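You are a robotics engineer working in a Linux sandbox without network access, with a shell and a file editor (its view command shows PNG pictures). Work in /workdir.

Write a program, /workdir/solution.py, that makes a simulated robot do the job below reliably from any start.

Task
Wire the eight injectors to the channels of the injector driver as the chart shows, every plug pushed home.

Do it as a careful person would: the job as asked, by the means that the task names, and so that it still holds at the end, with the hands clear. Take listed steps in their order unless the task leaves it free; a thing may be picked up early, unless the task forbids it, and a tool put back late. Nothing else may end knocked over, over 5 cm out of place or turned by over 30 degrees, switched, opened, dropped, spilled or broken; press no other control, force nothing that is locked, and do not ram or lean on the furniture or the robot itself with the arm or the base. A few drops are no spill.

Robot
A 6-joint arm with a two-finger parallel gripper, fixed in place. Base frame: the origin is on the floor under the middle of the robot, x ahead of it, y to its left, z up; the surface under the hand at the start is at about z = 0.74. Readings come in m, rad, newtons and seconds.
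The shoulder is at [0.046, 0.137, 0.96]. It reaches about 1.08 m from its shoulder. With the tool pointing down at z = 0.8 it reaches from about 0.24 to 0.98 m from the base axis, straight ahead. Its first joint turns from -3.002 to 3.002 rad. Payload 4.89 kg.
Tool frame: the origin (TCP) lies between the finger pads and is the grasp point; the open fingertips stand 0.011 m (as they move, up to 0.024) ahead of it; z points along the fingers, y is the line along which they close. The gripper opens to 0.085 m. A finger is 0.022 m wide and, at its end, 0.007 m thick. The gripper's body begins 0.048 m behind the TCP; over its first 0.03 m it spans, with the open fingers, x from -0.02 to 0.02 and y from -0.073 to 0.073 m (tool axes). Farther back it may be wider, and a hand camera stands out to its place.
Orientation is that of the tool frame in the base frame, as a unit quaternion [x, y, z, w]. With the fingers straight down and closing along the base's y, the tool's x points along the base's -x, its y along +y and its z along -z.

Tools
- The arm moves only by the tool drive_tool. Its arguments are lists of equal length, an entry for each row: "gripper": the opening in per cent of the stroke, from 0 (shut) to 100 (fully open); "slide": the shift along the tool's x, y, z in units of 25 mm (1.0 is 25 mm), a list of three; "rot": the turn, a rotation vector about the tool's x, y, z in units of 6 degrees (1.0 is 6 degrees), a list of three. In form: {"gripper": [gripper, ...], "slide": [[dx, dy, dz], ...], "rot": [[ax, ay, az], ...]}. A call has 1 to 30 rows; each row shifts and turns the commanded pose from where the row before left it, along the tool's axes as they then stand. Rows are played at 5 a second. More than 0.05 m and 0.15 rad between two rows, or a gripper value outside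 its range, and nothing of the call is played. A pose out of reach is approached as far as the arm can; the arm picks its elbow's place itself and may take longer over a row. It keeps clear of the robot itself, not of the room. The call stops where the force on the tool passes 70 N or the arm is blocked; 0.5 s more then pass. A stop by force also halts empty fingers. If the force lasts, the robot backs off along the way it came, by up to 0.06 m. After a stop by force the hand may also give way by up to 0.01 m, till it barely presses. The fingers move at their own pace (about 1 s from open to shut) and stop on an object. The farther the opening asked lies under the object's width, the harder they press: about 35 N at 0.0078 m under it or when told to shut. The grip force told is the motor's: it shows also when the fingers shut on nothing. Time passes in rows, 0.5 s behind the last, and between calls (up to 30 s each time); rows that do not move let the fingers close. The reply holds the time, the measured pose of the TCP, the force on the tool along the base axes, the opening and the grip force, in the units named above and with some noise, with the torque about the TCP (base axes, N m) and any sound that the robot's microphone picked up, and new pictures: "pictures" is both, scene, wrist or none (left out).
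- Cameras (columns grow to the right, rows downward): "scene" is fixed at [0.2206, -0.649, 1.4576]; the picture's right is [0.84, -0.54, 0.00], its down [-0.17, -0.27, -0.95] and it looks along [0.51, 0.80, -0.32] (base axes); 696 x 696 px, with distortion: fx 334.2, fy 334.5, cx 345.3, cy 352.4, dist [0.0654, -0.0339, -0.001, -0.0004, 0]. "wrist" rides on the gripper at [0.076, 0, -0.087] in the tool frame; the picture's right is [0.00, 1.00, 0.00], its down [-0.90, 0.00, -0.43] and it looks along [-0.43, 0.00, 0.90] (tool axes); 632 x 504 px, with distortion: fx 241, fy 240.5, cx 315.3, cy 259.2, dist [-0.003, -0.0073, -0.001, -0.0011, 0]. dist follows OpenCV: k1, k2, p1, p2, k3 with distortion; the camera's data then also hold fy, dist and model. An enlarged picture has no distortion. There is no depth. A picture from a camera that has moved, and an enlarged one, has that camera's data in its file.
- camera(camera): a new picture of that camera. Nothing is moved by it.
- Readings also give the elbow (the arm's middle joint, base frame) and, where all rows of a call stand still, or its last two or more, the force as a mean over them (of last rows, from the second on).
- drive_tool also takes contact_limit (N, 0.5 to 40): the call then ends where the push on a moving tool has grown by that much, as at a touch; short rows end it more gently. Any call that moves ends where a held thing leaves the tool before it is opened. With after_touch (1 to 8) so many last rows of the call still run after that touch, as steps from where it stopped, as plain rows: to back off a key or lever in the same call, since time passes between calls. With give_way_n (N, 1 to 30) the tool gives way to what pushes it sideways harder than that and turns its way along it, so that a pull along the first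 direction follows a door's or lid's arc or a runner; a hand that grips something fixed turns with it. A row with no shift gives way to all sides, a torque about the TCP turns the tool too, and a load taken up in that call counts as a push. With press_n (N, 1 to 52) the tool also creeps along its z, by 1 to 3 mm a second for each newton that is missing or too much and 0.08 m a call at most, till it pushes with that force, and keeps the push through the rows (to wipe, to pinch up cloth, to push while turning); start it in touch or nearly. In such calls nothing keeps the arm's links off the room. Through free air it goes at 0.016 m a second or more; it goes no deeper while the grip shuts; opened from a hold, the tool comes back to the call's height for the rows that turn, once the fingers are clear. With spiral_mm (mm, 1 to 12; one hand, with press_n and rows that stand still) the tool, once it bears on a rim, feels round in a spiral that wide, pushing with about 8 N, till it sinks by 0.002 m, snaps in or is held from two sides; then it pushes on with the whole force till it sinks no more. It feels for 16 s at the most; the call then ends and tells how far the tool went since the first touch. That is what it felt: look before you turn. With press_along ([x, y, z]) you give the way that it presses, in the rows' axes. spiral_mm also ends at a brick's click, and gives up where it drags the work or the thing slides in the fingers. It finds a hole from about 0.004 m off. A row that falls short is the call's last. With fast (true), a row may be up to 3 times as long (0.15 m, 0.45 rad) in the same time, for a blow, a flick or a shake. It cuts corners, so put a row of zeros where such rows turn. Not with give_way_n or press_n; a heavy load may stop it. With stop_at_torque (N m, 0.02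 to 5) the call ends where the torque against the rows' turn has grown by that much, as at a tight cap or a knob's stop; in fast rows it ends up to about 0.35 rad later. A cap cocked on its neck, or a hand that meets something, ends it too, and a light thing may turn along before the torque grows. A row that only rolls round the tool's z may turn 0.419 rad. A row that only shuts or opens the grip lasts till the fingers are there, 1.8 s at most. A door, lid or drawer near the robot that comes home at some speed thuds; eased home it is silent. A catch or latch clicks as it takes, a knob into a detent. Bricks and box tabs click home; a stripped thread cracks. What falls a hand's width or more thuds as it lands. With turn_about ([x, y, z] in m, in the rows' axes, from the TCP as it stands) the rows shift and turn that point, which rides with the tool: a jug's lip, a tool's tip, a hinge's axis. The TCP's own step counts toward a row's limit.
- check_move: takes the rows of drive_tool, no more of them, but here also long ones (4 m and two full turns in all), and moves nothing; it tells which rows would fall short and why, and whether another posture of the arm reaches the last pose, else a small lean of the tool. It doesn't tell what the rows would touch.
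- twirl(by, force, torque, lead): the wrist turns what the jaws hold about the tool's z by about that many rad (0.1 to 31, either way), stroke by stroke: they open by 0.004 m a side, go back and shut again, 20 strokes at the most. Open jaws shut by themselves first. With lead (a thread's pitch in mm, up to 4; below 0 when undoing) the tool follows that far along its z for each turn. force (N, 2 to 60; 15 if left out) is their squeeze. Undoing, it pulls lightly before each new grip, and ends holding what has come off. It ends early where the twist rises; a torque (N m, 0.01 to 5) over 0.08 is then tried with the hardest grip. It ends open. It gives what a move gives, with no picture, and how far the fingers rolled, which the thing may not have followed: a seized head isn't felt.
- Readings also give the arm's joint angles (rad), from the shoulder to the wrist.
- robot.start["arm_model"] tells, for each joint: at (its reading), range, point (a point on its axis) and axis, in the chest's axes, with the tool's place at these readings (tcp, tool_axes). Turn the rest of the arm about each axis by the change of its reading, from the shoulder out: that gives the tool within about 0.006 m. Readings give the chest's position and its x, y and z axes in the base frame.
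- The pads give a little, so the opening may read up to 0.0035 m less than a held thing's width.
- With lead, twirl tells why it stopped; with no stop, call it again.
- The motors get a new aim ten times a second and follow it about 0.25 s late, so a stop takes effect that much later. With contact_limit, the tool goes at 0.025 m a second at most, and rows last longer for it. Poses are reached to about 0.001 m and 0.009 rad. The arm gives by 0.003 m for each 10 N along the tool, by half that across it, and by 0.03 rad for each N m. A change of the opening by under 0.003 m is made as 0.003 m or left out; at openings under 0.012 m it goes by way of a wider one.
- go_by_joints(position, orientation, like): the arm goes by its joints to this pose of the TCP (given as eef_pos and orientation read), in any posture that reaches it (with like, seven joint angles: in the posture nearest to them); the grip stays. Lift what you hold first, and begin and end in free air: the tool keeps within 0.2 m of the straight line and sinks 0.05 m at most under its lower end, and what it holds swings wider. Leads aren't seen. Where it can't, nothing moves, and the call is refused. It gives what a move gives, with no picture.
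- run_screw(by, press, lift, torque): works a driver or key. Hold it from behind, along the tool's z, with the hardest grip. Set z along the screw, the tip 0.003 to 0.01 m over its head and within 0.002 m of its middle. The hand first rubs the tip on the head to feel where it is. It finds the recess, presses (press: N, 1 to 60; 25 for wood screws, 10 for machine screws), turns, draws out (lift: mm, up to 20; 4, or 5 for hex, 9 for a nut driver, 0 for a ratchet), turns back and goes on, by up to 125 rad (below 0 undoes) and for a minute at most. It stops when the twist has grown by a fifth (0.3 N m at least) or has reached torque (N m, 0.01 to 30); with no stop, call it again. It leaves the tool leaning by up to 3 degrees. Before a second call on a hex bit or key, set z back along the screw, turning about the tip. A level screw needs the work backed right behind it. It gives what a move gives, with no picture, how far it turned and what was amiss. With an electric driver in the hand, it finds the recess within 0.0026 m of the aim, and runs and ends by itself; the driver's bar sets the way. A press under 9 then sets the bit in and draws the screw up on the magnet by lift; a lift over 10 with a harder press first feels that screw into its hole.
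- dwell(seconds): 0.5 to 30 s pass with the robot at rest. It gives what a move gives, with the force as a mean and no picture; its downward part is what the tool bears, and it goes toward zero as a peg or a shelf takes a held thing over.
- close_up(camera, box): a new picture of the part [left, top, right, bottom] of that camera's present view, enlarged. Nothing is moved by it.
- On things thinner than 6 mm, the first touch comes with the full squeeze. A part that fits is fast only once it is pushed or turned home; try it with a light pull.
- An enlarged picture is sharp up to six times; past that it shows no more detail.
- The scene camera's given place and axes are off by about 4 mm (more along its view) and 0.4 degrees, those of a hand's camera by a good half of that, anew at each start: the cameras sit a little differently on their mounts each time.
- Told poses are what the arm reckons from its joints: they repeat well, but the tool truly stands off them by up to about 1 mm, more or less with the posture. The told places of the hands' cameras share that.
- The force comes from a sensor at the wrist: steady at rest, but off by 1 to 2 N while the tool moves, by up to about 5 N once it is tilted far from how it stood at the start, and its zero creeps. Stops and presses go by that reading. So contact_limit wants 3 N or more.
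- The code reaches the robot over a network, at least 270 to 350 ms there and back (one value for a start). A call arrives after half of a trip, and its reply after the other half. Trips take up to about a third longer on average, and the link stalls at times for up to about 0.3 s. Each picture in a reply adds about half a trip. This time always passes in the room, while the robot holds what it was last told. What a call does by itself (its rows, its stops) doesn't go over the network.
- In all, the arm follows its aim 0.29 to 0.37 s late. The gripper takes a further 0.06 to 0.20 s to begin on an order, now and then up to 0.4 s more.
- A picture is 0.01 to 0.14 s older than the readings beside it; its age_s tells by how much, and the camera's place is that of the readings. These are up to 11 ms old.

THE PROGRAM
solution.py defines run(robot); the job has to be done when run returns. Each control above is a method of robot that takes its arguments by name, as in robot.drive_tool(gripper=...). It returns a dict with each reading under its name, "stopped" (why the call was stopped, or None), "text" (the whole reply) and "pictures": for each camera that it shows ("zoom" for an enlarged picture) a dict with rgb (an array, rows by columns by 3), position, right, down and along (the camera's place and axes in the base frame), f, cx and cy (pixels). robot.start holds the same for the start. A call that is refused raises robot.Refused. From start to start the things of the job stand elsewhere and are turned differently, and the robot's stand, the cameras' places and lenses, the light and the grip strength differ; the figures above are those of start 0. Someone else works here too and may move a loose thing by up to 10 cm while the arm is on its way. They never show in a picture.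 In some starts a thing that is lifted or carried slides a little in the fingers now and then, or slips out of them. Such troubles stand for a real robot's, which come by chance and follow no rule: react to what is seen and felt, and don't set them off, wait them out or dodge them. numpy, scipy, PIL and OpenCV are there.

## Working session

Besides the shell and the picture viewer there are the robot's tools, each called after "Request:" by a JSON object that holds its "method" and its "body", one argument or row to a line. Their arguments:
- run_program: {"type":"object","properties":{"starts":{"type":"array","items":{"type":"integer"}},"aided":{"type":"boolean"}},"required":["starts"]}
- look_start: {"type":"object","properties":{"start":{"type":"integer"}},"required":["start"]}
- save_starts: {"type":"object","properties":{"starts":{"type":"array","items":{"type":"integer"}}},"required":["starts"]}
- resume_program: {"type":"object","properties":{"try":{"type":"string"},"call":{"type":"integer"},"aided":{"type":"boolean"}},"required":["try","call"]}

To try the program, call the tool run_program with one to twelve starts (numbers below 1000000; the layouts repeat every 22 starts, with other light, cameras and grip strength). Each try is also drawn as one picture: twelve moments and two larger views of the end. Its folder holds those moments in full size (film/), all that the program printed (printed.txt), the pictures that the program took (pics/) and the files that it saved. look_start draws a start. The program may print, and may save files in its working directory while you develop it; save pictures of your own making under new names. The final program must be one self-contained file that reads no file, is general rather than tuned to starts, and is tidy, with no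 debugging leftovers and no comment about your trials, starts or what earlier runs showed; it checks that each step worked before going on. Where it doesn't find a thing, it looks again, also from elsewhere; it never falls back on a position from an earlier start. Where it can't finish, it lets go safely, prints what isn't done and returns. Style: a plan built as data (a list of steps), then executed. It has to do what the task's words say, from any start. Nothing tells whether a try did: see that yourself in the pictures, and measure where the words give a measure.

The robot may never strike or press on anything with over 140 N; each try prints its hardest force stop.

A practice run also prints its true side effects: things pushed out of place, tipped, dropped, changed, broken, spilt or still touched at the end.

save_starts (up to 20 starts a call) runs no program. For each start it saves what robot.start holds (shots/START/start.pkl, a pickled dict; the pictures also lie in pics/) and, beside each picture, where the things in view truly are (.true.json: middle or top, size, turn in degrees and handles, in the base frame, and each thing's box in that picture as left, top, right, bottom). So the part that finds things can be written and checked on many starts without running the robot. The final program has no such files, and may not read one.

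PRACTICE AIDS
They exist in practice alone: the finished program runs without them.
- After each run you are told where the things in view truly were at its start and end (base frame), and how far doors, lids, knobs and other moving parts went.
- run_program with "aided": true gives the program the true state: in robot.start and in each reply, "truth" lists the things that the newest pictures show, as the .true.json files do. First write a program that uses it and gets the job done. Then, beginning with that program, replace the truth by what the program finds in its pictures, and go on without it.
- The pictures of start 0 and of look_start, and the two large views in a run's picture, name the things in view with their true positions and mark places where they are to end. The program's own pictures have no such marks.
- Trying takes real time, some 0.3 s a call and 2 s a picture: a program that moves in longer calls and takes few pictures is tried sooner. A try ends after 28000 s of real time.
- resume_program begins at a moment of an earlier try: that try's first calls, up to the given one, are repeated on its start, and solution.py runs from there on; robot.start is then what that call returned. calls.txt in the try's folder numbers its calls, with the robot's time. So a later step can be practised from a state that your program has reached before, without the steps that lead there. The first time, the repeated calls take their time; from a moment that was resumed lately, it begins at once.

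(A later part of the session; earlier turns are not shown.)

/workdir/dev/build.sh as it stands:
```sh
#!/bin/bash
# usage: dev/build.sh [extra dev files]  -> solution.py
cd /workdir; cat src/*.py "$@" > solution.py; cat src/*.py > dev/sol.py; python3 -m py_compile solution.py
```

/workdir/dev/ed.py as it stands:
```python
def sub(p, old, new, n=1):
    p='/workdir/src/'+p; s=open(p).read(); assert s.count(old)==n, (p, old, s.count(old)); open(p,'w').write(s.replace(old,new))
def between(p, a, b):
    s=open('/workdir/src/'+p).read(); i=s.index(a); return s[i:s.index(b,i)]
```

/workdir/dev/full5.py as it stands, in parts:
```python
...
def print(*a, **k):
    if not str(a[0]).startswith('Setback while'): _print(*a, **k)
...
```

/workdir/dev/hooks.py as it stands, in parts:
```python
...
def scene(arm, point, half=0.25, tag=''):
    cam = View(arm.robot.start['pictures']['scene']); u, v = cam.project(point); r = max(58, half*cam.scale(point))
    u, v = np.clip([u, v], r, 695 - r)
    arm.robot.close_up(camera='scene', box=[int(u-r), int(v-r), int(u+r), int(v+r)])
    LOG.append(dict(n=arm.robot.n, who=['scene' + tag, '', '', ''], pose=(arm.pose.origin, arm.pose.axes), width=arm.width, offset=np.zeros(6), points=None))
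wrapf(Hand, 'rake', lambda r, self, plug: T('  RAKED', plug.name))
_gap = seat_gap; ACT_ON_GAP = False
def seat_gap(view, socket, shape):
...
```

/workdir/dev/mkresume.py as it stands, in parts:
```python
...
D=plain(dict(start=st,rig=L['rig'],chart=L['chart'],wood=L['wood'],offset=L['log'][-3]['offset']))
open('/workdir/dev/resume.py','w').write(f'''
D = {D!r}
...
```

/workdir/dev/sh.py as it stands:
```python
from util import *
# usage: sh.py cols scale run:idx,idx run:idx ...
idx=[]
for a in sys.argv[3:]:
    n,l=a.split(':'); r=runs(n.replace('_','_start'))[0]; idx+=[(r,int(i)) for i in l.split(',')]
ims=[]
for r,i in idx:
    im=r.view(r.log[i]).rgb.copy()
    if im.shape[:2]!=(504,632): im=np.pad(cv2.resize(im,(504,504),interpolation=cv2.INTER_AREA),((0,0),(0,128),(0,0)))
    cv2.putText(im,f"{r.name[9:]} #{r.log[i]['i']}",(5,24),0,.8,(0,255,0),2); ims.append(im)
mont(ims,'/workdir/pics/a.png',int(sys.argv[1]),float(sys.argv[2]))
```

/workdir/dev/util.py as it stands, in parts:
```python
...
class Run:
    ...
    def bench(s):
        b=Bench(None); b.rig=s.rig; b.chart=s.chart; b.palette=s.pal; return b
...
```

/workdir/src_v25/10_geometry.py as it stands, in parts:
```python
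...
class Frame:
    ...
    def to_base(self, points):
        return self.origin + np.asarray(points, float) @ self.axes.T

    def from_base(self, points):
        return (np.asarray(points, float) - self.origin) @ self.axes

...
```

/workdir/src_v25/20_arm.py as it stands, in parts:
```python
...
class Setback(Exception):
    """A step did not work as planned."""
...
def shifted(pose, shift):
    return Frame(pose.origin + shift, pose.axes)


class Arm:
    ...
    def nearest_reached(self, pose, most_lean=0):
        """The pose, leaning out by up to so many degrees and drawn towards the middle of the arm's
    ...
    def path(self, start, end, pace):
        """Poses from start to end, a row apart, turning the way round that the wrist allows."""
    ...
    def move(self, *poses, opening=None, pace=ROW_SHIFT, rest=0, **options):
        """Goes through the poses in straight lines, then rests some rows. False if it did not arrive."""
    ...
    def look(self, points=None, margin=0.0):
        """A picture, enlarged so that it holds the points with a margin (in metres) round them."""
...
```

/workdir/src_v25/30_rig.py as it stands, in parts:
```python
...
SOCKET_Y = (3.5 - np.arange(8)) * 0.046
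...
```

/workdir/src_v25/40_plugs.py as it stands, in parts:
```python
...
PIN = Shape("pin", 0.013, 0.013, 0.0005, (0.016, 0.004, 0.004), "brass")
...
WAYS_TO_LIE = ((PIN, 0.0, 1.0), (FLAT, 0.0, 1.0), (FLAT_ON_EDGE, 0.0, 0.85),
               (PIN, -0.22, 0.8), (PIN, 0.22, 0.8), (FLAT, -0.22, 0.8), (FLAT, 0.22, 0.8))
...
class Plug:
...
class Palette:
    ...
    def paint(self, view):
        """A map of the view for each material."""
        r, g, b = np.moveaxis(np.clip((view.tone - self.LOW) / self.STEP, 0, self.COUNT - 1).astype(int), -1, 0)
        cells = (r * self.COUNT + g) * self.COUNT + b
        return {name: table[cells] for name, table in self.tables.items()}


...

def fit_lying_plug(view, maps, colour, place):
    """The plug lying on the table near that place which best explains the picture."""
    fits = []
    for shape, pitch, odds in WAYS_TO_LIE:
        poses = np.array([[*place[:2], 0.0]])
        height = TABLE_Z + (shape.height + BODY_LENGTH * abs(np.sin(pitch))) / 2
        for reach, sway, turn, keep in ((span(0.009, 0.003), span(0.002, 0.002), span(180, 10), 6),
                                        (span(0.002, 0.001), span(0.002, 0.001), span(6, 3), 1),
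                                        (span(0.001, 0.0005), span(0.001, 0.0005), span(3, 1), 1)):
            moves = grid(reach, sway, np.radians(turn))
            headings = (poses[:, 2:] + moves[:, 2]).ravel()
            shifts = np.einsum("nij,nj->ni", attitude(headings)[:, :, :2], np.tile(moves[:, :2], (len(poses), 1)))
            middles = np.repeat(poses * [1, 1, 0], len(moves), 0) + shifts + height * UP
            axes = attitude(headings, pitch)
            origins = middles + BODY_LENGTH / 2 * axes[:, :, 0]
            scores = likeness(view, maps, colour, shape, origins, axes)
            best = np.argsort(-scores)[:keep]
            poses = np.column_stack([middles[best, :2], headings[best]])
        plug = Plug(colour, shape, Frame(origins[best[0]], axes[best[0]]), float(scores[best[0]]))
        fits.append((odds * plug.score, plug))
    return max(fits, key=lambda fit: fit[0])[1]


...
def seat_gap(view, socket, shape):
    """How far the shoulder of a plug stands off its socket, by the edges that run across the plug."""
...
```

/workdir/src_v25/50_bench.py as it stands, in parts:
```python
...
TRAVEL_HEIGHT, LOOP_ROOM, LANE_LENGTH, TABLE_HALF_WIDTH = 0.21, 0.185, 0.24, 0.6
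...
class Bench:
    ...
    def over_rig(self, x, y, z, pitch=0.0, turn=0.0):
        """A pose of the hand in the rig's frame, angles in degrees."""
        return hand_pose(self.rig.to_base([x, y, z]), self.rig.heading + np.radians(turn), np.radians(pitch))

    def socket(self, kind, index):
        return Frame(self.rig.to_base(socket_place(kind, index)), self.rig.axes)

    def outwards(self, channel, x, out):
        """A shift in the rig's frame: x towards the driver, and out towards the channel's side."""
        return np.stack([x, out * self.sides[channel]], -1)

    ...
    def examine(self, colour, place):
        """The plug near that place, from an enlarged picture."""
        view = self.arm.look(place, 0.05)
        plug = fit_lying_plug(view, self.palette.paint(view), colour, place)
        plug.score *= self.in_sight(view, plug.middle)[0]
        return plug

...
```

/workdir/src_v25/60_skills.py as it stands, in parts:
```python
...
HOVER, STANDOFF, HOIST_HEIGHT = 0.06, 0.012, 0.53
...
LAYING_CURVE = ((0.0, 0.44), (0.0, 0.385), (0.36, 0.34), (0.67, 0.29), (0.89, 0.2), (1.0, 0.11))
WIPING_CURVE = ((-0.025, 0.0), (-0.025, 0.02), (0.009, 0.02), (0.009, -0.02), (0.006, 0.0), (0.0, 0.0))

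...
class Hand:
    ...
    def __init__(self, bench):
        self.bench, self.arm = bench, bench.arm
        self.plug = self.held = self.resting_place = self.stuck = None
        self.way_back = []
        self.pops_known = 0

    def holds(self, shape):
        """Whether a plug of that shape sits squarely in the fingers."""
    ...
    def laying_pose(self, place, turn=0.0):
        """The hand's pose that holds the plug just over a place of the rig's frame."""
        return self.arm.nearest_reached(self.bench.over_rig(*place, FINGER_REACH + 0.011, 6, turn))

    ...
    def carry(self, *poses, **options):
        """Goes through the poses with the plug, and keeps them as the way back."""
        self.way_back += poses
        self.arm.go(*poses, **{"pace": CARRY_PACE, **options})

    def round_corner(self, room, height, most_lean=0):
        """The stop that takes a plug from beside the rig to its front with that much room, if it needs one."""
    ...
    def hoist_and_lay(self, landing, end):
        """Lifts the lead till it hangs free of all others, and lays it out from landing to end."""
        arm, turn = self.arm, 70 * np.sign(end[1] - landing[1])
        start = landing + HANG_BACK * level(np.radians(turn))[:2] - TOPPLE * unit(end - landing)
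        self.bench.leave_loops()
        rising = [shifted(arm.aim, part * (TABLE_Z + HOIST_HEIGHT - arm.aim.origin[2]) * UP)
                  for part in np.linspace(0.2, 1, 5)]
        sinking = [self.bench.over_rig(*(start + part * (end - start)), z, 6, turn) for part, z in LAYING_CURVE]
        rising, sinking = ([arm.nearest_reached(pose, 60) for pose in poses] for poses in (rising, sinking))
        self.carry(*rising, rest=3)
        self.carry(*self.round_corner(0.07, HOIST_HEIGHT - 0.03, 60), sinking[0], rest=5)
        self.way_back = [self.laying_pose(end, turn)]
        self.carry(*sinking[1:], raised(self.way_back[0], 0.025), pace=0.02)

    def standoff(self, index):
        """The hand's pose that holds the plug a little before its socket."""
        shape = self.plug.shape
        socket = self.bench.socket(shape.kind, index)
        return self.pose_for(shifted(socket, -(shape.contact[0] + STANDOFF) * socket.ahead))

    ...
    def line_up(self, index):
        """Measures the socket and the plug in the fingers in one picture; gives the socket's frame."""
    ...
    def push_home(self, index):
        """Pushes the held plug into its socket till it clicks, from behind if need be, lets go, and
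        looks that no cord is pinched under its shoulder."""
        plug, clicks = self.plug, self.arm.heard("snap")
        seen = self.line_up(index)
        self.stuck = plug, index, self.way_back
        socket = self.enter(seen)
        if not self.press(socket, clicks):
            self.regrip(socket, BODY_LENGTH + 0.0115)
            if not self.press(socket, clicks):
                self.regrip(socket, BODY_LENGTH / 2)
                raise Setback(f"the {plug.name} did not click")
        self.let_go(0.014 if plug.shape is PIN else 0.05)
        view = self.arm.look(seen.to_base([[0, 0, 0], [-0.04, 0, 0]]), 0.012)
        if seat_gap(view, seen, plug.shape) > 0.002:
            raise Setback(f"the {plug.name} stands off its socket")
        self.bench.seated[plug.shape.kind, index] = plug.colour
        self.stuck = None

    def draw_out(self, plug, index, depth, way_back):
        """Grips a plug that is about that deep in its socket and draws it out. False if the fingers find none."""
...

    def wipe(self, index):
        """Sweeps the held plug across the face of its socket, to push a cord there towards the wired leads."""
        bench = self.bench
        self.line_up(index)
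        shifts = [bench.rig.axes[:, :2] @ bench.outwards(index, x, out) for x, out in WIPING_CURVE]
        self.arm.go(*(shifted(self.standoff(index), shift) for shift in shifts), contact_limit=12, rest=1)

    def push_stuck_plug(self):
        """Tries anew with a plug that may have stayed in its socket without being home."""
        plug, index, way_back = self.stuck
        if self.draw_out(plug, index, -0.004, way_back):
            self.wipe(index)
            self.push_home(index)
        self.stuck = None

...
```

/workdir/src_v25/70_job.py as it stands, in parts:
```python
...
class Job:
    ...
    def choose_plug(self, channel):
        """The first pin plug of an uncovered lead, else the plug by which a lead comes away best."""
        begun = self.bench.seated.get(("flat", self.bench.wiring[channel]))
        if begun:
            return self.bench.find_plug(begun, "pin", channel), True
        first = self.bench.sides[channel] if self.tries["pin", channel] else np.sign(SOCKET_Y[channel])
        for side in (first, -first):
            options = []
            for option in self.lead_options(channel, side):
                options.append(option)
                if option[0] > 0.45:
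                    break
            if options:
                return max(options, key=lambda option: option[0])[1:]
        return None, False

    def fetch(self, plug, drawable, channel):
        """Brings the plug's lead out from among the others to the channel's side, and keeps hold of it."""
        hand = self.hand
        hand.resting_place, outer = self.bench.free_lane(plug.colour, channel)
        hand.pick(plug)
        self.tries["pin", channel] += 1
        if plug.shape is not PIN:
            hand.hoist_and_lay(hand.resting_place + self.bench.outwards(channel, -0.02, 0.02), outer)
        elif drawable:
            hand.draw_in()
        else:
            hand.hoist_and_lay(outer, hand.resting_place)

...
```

```bash
cd /workdir && cat > /tmp/e1.py <<'EOF'
import sys; sys.path.insert(0,'/workdir/dev')
from ed import *
sub('70_job.py', '''        first = self.bench.sides[channel] if self.tries["pin", channel] else np.sign(SOCKET_Y[channel])
        for side in (first, -first):
''', '''        for side in self.bench.sides[channel] * np.array([1, -1]):
''')
sub('70_job.py', '''        self.tries["pin", channel] += 1
''', '')
sub('50_bench.py', '''        view = self.arm.look(place, 0.05)
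        plug = fit_lying_plug(view, self.palette.paint(view), colour, place)
''', '''        view = self.arm.look(place, 0.05)
        kinds = {"pin", "flat"} - {kind for (kind, _), plugged in self.seated.items() if plugged == colour}
        plug = fit_lying_plug(view, self.palette.paint(view), colour, kinds, place)
''')
sub('40_plugs.py', '''def fit_lying_plug(view, maps, colour, place):
    """The plug lying on the table near that place which best explains the picture."""
    fits = []
    for shape, pitch, odds in WAYS_TO_LIE:
''', '''def fit_lying_plug(view, maps, colour, kinds, place):
    """The plug of one of these kinds, lying on the table near that place, which best explains the picture."""
    fits = []
    for shape, pitch, odds in (way for way in WAYS_TO_LIE if way[0].kind in kinds):
''')
sub('60_skills.py', '''        rising, sinking = ([arm.nearest_reached(pose, 60) for pose in poses] for poses in (rising, sinking))
        self.carry(*rising, rest=3)
        self.carry(*self.round_corner(0.07, HOIST_HEIGHT - 0.03, 60), sinking[0], rest=5)
''', '''        crossing = [self.bench.over_rig(-LOOP_ROOM, y, HOIST_HEIGHT, 6, turn) for y in (-start[1], start[1])
                    if self.bench.seated and np.sign(start[1]) * self.bench.rig.from_base(self.plug.middle)[1] < -0.03]
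        rising, crossing, sinking = ([arm.nearest_reached(pose, 60) for pose in poses]
                                     for poses in (rising, crossing, sinking))
        self.carry(*rising, rest=3)
        self.carry(*self.round_corner(0.07, HOIST_HEIGHT - 0.03, 60), *crossing, sinking[0], rest=5)
''')
sub('60_skills.py', '''        if seat_gap(view, seen, plug.shape) > 0.002:''', '''        if seat_gap(view, seen, plug.shape) > (0.0012 if plug.shape is PIN else 0.002):''')
EOF
python3 /tmp/e1.py
python3 dev/mkresume.py 025_123 166 "dict(D='red',E='orange')" "experiment(job)"
cat > dev/exp_wipe.py <<'EOF'

CURVES = [((-0.025, 0.0, 0), (-0.025, 0.02, 0), (0.009, 0.02, 0), (0.009, -0.02, 0), (0.006, 0.0, 0), (0.0, 0.0, 0))]
def experiment(job):
    arm, b, hand = job.arm, job.bench, job.hand; ch = 5
    def shot():
        arm.look(b.socket('pin', ch).to_base([[0.0, 0, 0.02], [-0.06, 0, 0]]), 0.04); scene(arm, b.socket('pin', ch).to_base([-0.02, 0, 0.03]), 0.12)
    hand.resting_place = np.array([-0.09, -0.149])
    plug = Plug('white', PIN, b.socket('pin', ch), 1.0)
    hand.draw_out(plug, ch, -0.004, [hand.laying_pose(hand.resting_place)])
    hand.line_up(ch)
    for curve in CURVES:
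        for x, out, z in curve:
            arm.move(shifted(hand.standoff(ch), b.rig.axes @ [*b.outwards(ch, x, out), z]), contact_limit=12, rest=1); shot()
    hand.push_home(ch); shot()
EOF
dev/build.sh dev/hooks.py dev/full5.py dev/exp_wipe.py dev/resume.py
```

```text
(no output)
```

Request:
{"method": "resume_program", "body": {
  "try": "025_start123",
  "call": 166
}}

```text
start 123: the program ran to its end; ended at 424 s after 40 calls; force stops 0; side effects: none; picture: runs/027_start123/film.png
truly, at the start (base frame, m): red injector lead middle [0.329, 0.396, 0.743]; red pin plug middle [0.429, 0.342, 0.746], turned -108.0 degrees; red flat plug middle [0.439, 0.383, 0.746], turned -108.0 degrees; blue injector lead middle [0.387, 0.486, 0.743]; blue pin plug middle [0.485, 0.428, 0.746], turned -110.0 degrees; blue flat plug middle [0.496, 0.469, 0.746], turned -110.0 degrees; yellow injector lead middle [0.477, 0.582, 0.743]; yellow pin plug middle [0.545, 0.491, 0.746], turned -133.0 degrees; yellow flat plug middle [0.571, 0.524, 0.746], turned -133.0 degrees; green injector lead middle [0.548, 0.677, 0.743]; green pin plug middle [0.629, 0.596, 0.746], turned -124.0 degrees; green flat plug middle [0.65, 0.633, 0.746], turned -124.0 degrees; white injector lead middle [0.93, -0.084, 0.743]; white pin plug middle [0.834, -0.023, 0.746], turned 47.0 degrees; white flat plug middle [0.865, 0.005, 0.746], turned 47.0 degrees; orange injector lead middle [0.815, 0.049, 0.743]
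truly, at the end (base frame, m): red injector lead middle [0.629, 0.26, 0.813]; red pin plug middle [0.65, 0.273, 0.77], turned -45.0 degrees; red flat plug middle [0.68, 0.367, 0.886], turned -45.0 degrees; blue injector lead middle [0.387, 0.486, 0.743]; blue pin plug middle [0.485, 0.428, 0.746], turned -110.0 degrees; blue flat plug middle [0.496, 0.469, 0.746], turned -110.0 degrees; yellow injector lead middle [0.477, 0.582, 0.743]; yellow pin plug middle [0.545, 0.491, 0.746], turned -133.0 degrees; yellow flat plug middle [0.571, 0.524, 0.746], turned -133.0 degrees; green injector lead middle [0.548, 0.677, 0.743]; green pin plug middle [0.629, 0.596, 0.746], turned -124.0 degrees; green flat plug middle [0.65, 0.633, 0.746], turned -124.0 degrees; white injector lead middle [0.685, 0.067, 0.747]; white pin plug middle [0.715, 0.207, 0.769], turned -44.0 degrees; white flat plug middle [0.821, -0.013, 0.746], turned -110.0 degrees; orange injector lead middle [0.707, 0.23, 0.818]
snaps; 1; pops; 1; thuds; 0
```

```bash
cd /workdir && grep -E "gap|adv|mv exp|held" runs/027_start123/trace.txt | cut -c1-140; cd dev && python3 sh.py 5 0.5 027_123:0,1,3,5,7,9,11,13,14,15,2,4,6,8,10,12,16 && echo ok
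```

```text
 372.4 c7 p0   held pin [ 18.9  -0.  -20.4] tip [1.9 0.1 0.5] [ 0.2 -0.3 -1.9] 0.66
 375.8 c8 p0    mv experiment [-76, -69, 48] 0 F [0.1, 0.6, 0.7] w 12.8 
 378.8 c11 p2    mv experiment [-76, -90, 48] -1 F [-0.2, 1.6, 1.0] w 12.8 
 382.6 c14 p4    mv experiment [-42, -90, 48] -1 F [-0.2, 1.1, 0.8] w 12.8 
 386.6 c17 p6    mv experiment [-41, -50, 48] 0 F [0.6, 0.1, 1.0] w 12.8 
 389.6 c20 p8    mv experiment [-44, -69, 48] 0 F [0.3, 1.3, 0.9] w 12.8 
 392.2 c23 p10    mv experiment [-51, -69, 48] 0 F [0.6, 0.5, 0.8] w 12.8 
 392.2 c26 p13   held pin [ 20.8   0.1 -20.2] tip [-0.2 -0.1 -0.1] [0.2 0.2 2.8] 0.7
 395.9 c27 p13    adv -19.0 [-19.1   0.    0. ] [-0.2  0.7  0.6] 12.8
 397.9 c28 p13    adv -11.0 [-12.4   0.2   0.4] [-3.9  0.7  1.5] 12.8
 399.6 c29 p13    adv -8.0 [-10.5   0.2   0.2] [-9.4  2.   3. ] 12.8
 401.8 c30 p13    adv 7.0 [-1.4  0.2 -0.5] [-26.7   4.    4. ] 12.8 heard: snap
 403.7 c31 p13    adv -0.4 [-1.4  0.   0.3] [-4.2  2.2  1.4] 12.8
 406.8 c34 p14   gap pin 1.4
ok
```

View /workdir/pics/a.png

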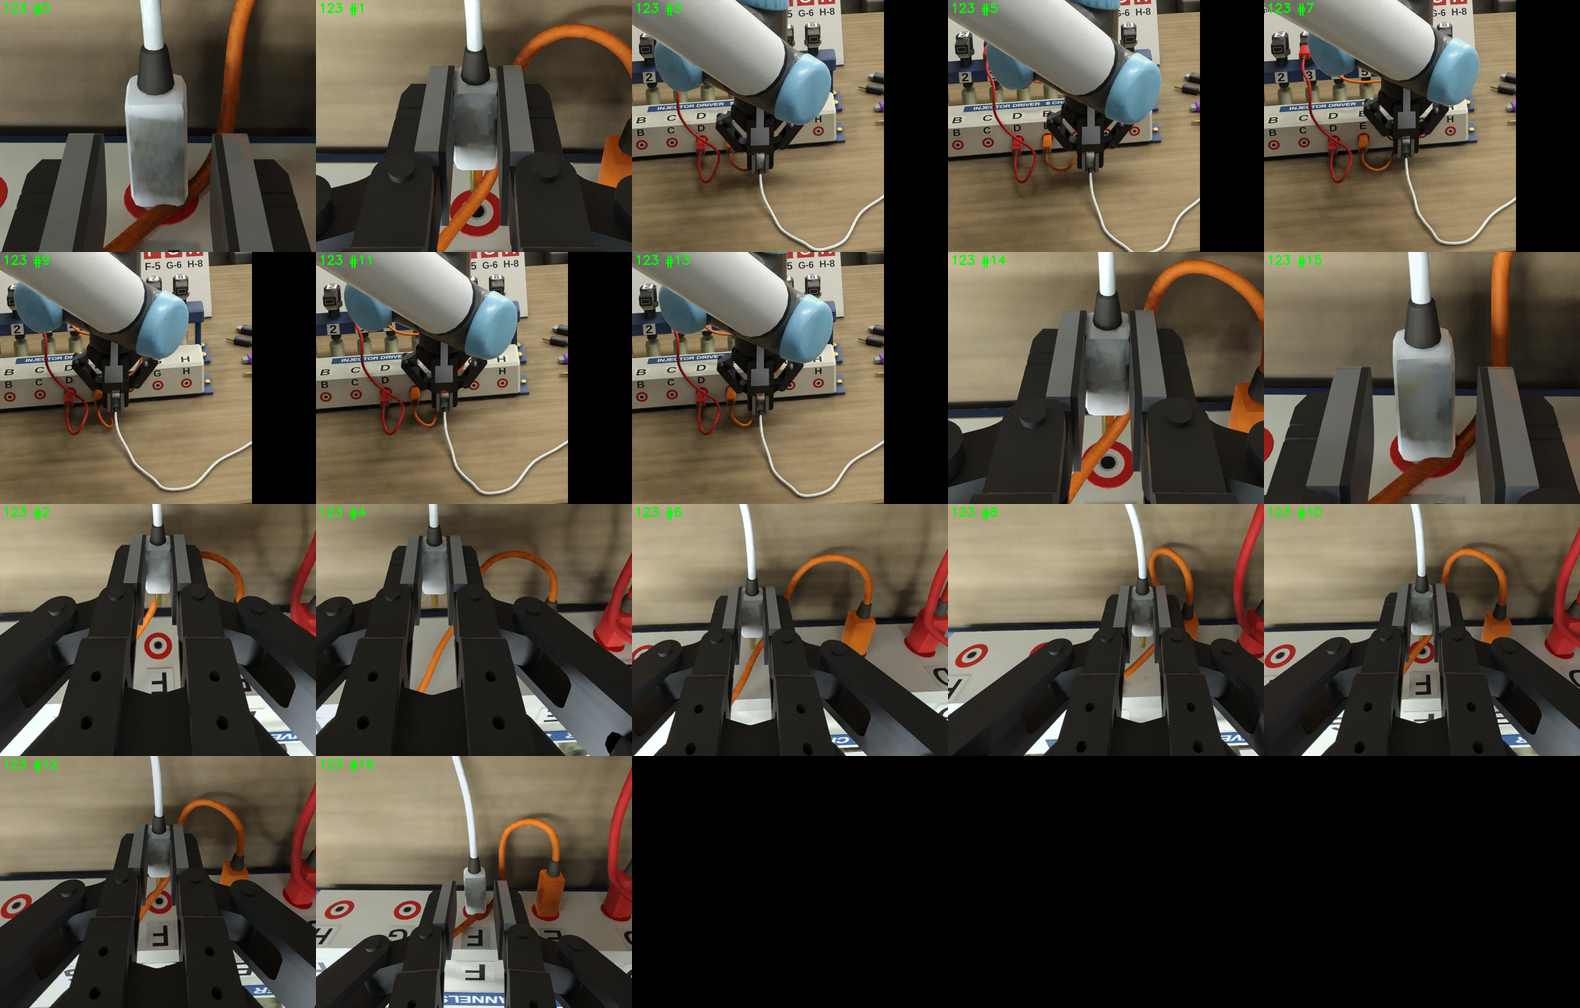

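```bash
cd /workdir && python3 - <<'EOF'
import re
s=open('dev/exp_wipe.py').read()
s=re.sub(r"CURVES = .*", "CURVES = [((-0.025, 0.025, -0.012), (0.009, 0.025, -0.012), (0.009, -0.01, 0.044), (0.05, -0.03, 0.044), (-0.03, -0.01, 0.05), (-0.03, 0.02, 0.0), (0.0, 0.0, 0))]", s)
s=s.replace("; scene(arm, b.socket('pin', ch).to_base([-0.02, 0, 0.03]), 0.12)","")
open('dev/exp_wipe.py','w').write(s)
EOF
dev/build.sh dev/hooks.py dev/full5.py dev/exp_wipe.py dev/resume.py
```

```text
(no output)
```

Request:
{"method": "resume_program", "body": {
  "try": "025_start123",
  "call": 166
}}

```text
start 123: the program ran to its end; ended at 431 s after 35 calls; force stops 0; side effects: none; picture: runs/028_start123/film.png
truly, at the start (base frame, m): red injector lead middle [0.329, 0.396, 0.743]; red pin plug middle [0.429, 0.342, 0.746], turned -108.0 degrees; red flat plug middle [0.439, 0.383, 0.746], turned -108.0 degrees; blue injector lead middle [0.387, 0.486, 0.743]; blue pin plug middle [0.485, 0.428, 0.746], turned -110.0 degrees; blue flat plug middle [0.496, 0.469, 0.746], turned -110.0 degrees; yellow injector lead middle [0.477, 0.582, 0.743]; yellow pin plug middle [0.545, 0.491, 0.746], turned -133.0 degrees; yellow flat plug middle [0.571, 0.524, 0.746], turned -133.0 degrees; green injector lead middle [0.548, 0.677, 0.743]; green pin plug middle [0.629, 0.596, 0.746], turned -124.0 degrees; green flat plug middle [0.65, 0.633, 0.746], turned -124.0 degrees; white injector lead middle [0.93, -0.084, 0.743]; white pin plug middle [0.834, -0.023, 0.746], turned 47.0 degrees; white flat plug middle [0.865, 0.005, 0.746], turned 47.0 degrees; orange injector lead middle [0.815, 0.049, 0.743]
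truly, at the end (base frame, m): red injector lead middle [0.629, 0.26, 0.813]; red pin plug middle [0.65, 0.273, 0.77], turned -45.0 degrees; red flat plug middle [0.68, 0.367, 0.886], turned -45.0 degrees; blue injector lead middle [0.387, 0.486, 0.743]; blue pin plug middle [0.485, 0.428, 0.746], turned -110.0 degrees; blue flat plug middle [0.496, 0.469, 0.746], turned -110.0 degrees; yellow injector lead middle [0.477, 0.582, 0.743]; yellow pin plug middle [0.545, 0.491, 0.746], turned -133.0 degrees; yellow flat plug middle [0.571, 0.524, 0.746], turned -133.0 degrees; green injector lead middle [0.548, 0.677, 0.743]; green pin plug middle [0.629, 0.596, 0.746], turned -124.0 degrees; green flat plug middle [0.65, 0.633, 0.746], turned -124.0 degrees; white injector lead middle [0.664, 0.079, 0.747]; white pin plug middle [0.716, 0.208, 0.77], turned -45.0 degrees; white flat plug middle [0.794, 0.018, 0.746], turned -97.0 degrees; orange injector lead middle [0.711, 0.233, 0.83]
snaps; 1; pops; 1; thuds; 0
```

```bash
cd /workdir && grep -E "gap|mv exp|held" runs/028_start123/trace.txt | cut -c1-140; cd dev && python3 sh.py 4 0.55 028_123:2,3,4,5,6,7,8,9,10,11,12,13 && echo ok
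```

```text
 373.0 c7 p0   held pin [ 19.4   0.  -20.6] tip [ 1.1 -0.3  0.7] [-0.6  0.3 -1. ] 0.69
 376.6 c8 p0    mv experiment [-75, -94, 35] 1 F [0.8, 1.0, 0.6] w 12.8 
 379.7 c10 p1    mv experiment [-42, -94, 35] 1 F [-0.6, 1.2, 0.6] w 12.8 
 384.1 c12 p2    mv experiment [-42, -60, 92] 0 F [0.2, 0.8, 0.2] w 12.8 
 387.7 c14 p3    mv experiment [-1, -40, 92] 0 F [-0.3, 0.3, 0.4] w 12.8 
 392.8 c16 p4    mv experiment [-80, -59, 98] 1 F [1.3, 0.6, 0.6] w 12.8 
 396.9 c18 p5    mv experiment [-81, -89, 48] 1 F [-0.1, 0.4, 1.3] w 12.8 
 400.0 c20 p6    mv experiment [-51, -70, 48] 1 F [0.1, 0.1, 1.1] w 12.8 
 400.0 c22 p8   held pin [ 20.6  -0.1 -19.9] tip [ 0.6  0.5 -1.6] [0.6 1.6 0.8] 0.82
 414.3 c30 p9   gap pin 0.0Traceback (most recent call last):
  File "/workdir/dev/sh.py", line 8, in <module>
    im=r.view(r.log[i]).rgb.copy()
              ~~~~~^^^
IndexError: list index out of range
```

```bash
cd /workdir/dev && python3 sh.py 4 0.58 028_123:2,3,4,5,6,7,8,9,10,11 && echo ok
```

```text
ok
```

View /workdir/pics/a.png

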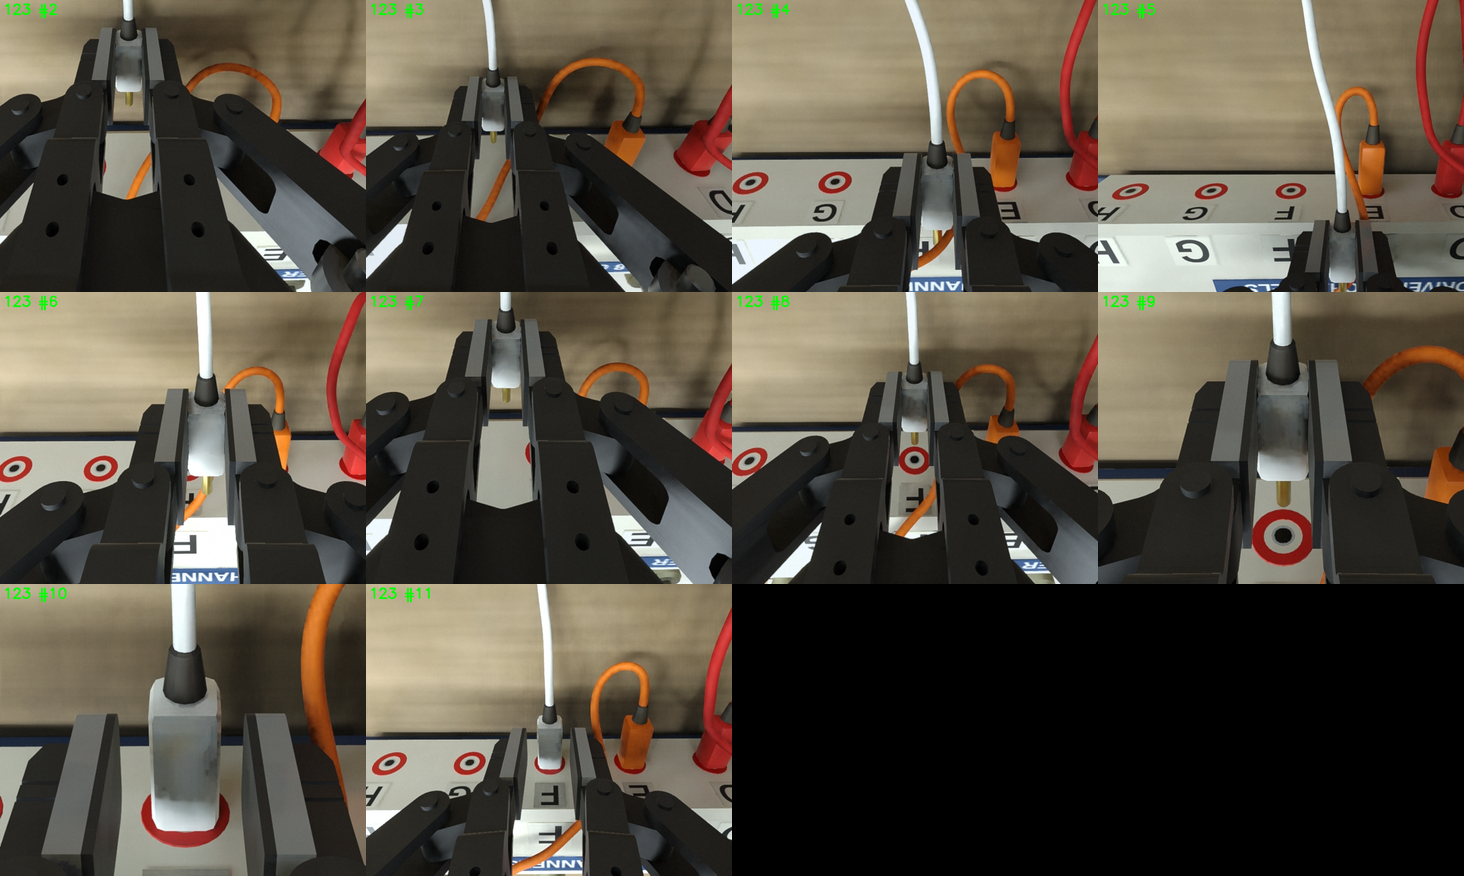

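```bash
cd /workdir && cat > /tmp/e2.py <<'EOF'
import sys; sys.path.insert(0,'/workdir/dev')
from ed import *
sub('60_skills.py', between('60_skills.py','WIPING_CURVE =','\n\n'), '''WIPING_CURVE = ((-0.025, 0.025, -0.012), (0.009, 0.025, -0.012), (0.009, -0.01, 0.046), (0.05, -0.03, 0.046),
                (-0.03, -0.01, 0.05), (-0.03, 0.02, 0.0), (0.0, 0.0, 0.0))
GAP_ALLOWED = {"pin": 0.0012, "flat": 0.002}''')
sub('60_skills.py', between('60_skills.py','    def wipe(','    def push_stuck_plug'), '''    def wipe(self, channel):
        """Sweeps the held pin plug up past its socket, to lift a cord that hangs there onto the driver's top."""
        bench, way_back = self.bench, list(self.way_back)
        self.line_up(channel)
        shifts = [bench.rig.axes @ [*bench.outwards(channel, x, out), up] for x, out, up in WIPING_CURVE]
        self.carry(*(shifted(self.standoff(channel), shift) for shift in shifts), contact_limit=12, rest=1)
        self.way_back = way_back

''')
sub('60_skills.py', '''            self.wipe(index)
''', '''            if plug.shape is PIN:
                self.wipe(index)
''')
sub('60_skills.py', '''        if seat_gap(view, seen, plug.shape) > (0.0012 if plug.shape is PIN else 0.002):
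            raise Setback(f"the {plug.name} stands off its socket")
''', '''        if seat_gap(view, seen, plug.shape) > GAP_ALLOWED[plug.shape.kind]:
            self.doubts[plug.name] += 1
            if self.doubts[plug.name] < 4:
                raise Setback(f"the {plug.name} stands off its socket")
            print(f"The {plug.name} has clicked, but still seems to stand off its socket.")
''')
sub('60_skills.py', '''        self.pops_known = 0
''', '''        self.pops_known = 0
        self.doubts = Counter()
''')
EOF
python3 /tmp/e2.py; sed -i 's/ACT_ON_GAP = False/ACT_ON_GAP = True/' dev/hooks.py; head -5 runs/024_start114/calls.txt; head -8 runs/024_start114/trace.txt | cut -c1-120; grep -n "STEP plug_channel A" runs/021_start114/trace.txt
```

```text
1 1.3 s drive_tool
2 3.8 s drive_tool
3 4.3 s camera
4 8.0 s drive_tool
5 8.4 s close_up
   0.0 c0 p-1 STEP plug_channel A
 975.6 c5 p2   saw green flat plug  [199, 320, 6] -70 0.93 
 975.6 c6 p3   saw green pin plug  [162, 308, 6] -69 0.93 
 975.6 c7 p4   trace green [inf inf] apart
 975.6 c7 p4  chose green pin plug draw
 980.5 c9 p5  lane [[-90.0, 241.0], [-100.0, 481.0]]
 984.2 c11 p6  chart True ([237, 28, 0], -6)
 989.1 c13 p7   saw green pin plug  [162, 308, 6] -69 0.93 
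332: 969.8 c443 p145 STEP plug_channel A
```

```bash
cd /workdir && python3 dev/mkresume.py 021_114 443 "dict(D='red',E='orange',F='black',G='purple',H='white',C='blue',B='yellow')" "job.execute([('a', job.plug_channel, 0), ('a', job.plug_injector, 0)])" && dev/build.sh dev/hooks.py dev/full5.py dev/resume.py
```

```text
(no output)
```

Request:
{"method": "resume_program", "body": {
  "try": "021_start114",
  "call": 443
}}

```text
start 114: the program ran to its end; ended at 1139 s after 74 calls; force stops 0; side effects: none; picture: runs/029_start114/film.png
truly, at the start (base frame, m): red injector lead middle [0.253, 0.358, 0.743]; red pin plug middle [0.356, 0.312, 0.746], turned -103.0 degrees; red flat plug middle [0.363, 0.353, 0.746], turned -104.0 degrees; blue injector lead middle [0.312, 0.543, 0.743]; blue pin plug middle [0.383, 0.454, 0.746], turned -131.0 degrees; blue flat plug middle [0.408, 0.488, 0.746], turned -131.0 degrees; yellow injector lead middle [0.347, 0.631, 0.743]; yellow pin plug middle [0.417, 0.544, 0.746], turned -133.0 degrees; yellow flat plug middle [0.436, 0.567, 0.746], turned -135.0 degrees; green injector lead middle [0.376, 0.696, 0.743]; green pin plug middle [0.468, 0.631, 0.746], turned -116.0 degrees; green flat plug middle [0.483, 0.667, 0.746], turned -115.0 degrees; white injector lead middle [0.817, -0.019, 0.744]; white pin plug middle [0.704, 0.003, 0.746], turned 70.0 degrees; white flat plug middle [0.724, 0.036, 0.746], turned 70.0 degrees; orange injector lead middle [0.708, 0.031, 0.747]
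truly, at the end (base frame, m): red injector lead middle [0.485, 0.357, 0.79]; red pin plug middle [0.544, 0.308, 0.77], turned -45.0 degrees; red flat plug middle [0.572, 0.403, 0.885], turned -48.0 degrees; blue injector lead middle [0.554, 0.24, 0.838]; blue pin plug middle [0.512, 0.341, 0.77], turned -45.0 degrees; blue flat plug middle [0.704, 0.272, 0.886], turned -45.0 degrees; yellow injector lead middle [0.436, 0.341, 0.844]; yellow pin plug middle [0.479, 0.373, 0.77], turned -45.0 degrees; yellow flat plug middle [0.541, 0.435, 0.886], turned -45.0 degrees; green injector lead middle [0.396, 0.387, 0.843]; green pin plug middle [0.447, 0.406, 0.77], turned -45.0 degrees; green flat plug middle [0.509, 0.467, 0.886], turned -45.0 degrees; white injector lead middle [0.686, 0.122, 0.835]; white pin plug middle [0.674, 0.178, 0.77], turned 148.0 degrees; white flat plug middle [0.736, 0.24, 0.886], turned -45.0 degrees; orange injector lead middle [0.556, 0.249, 0.84]
snaps; 3; pops; 1; thuds; 0; chan A p9: the green pin plug stands off its socket
```

```bash
cd /workdir && dev/build.sh dev/hooks.py dev/full5.py
```

```text
(no output)
```

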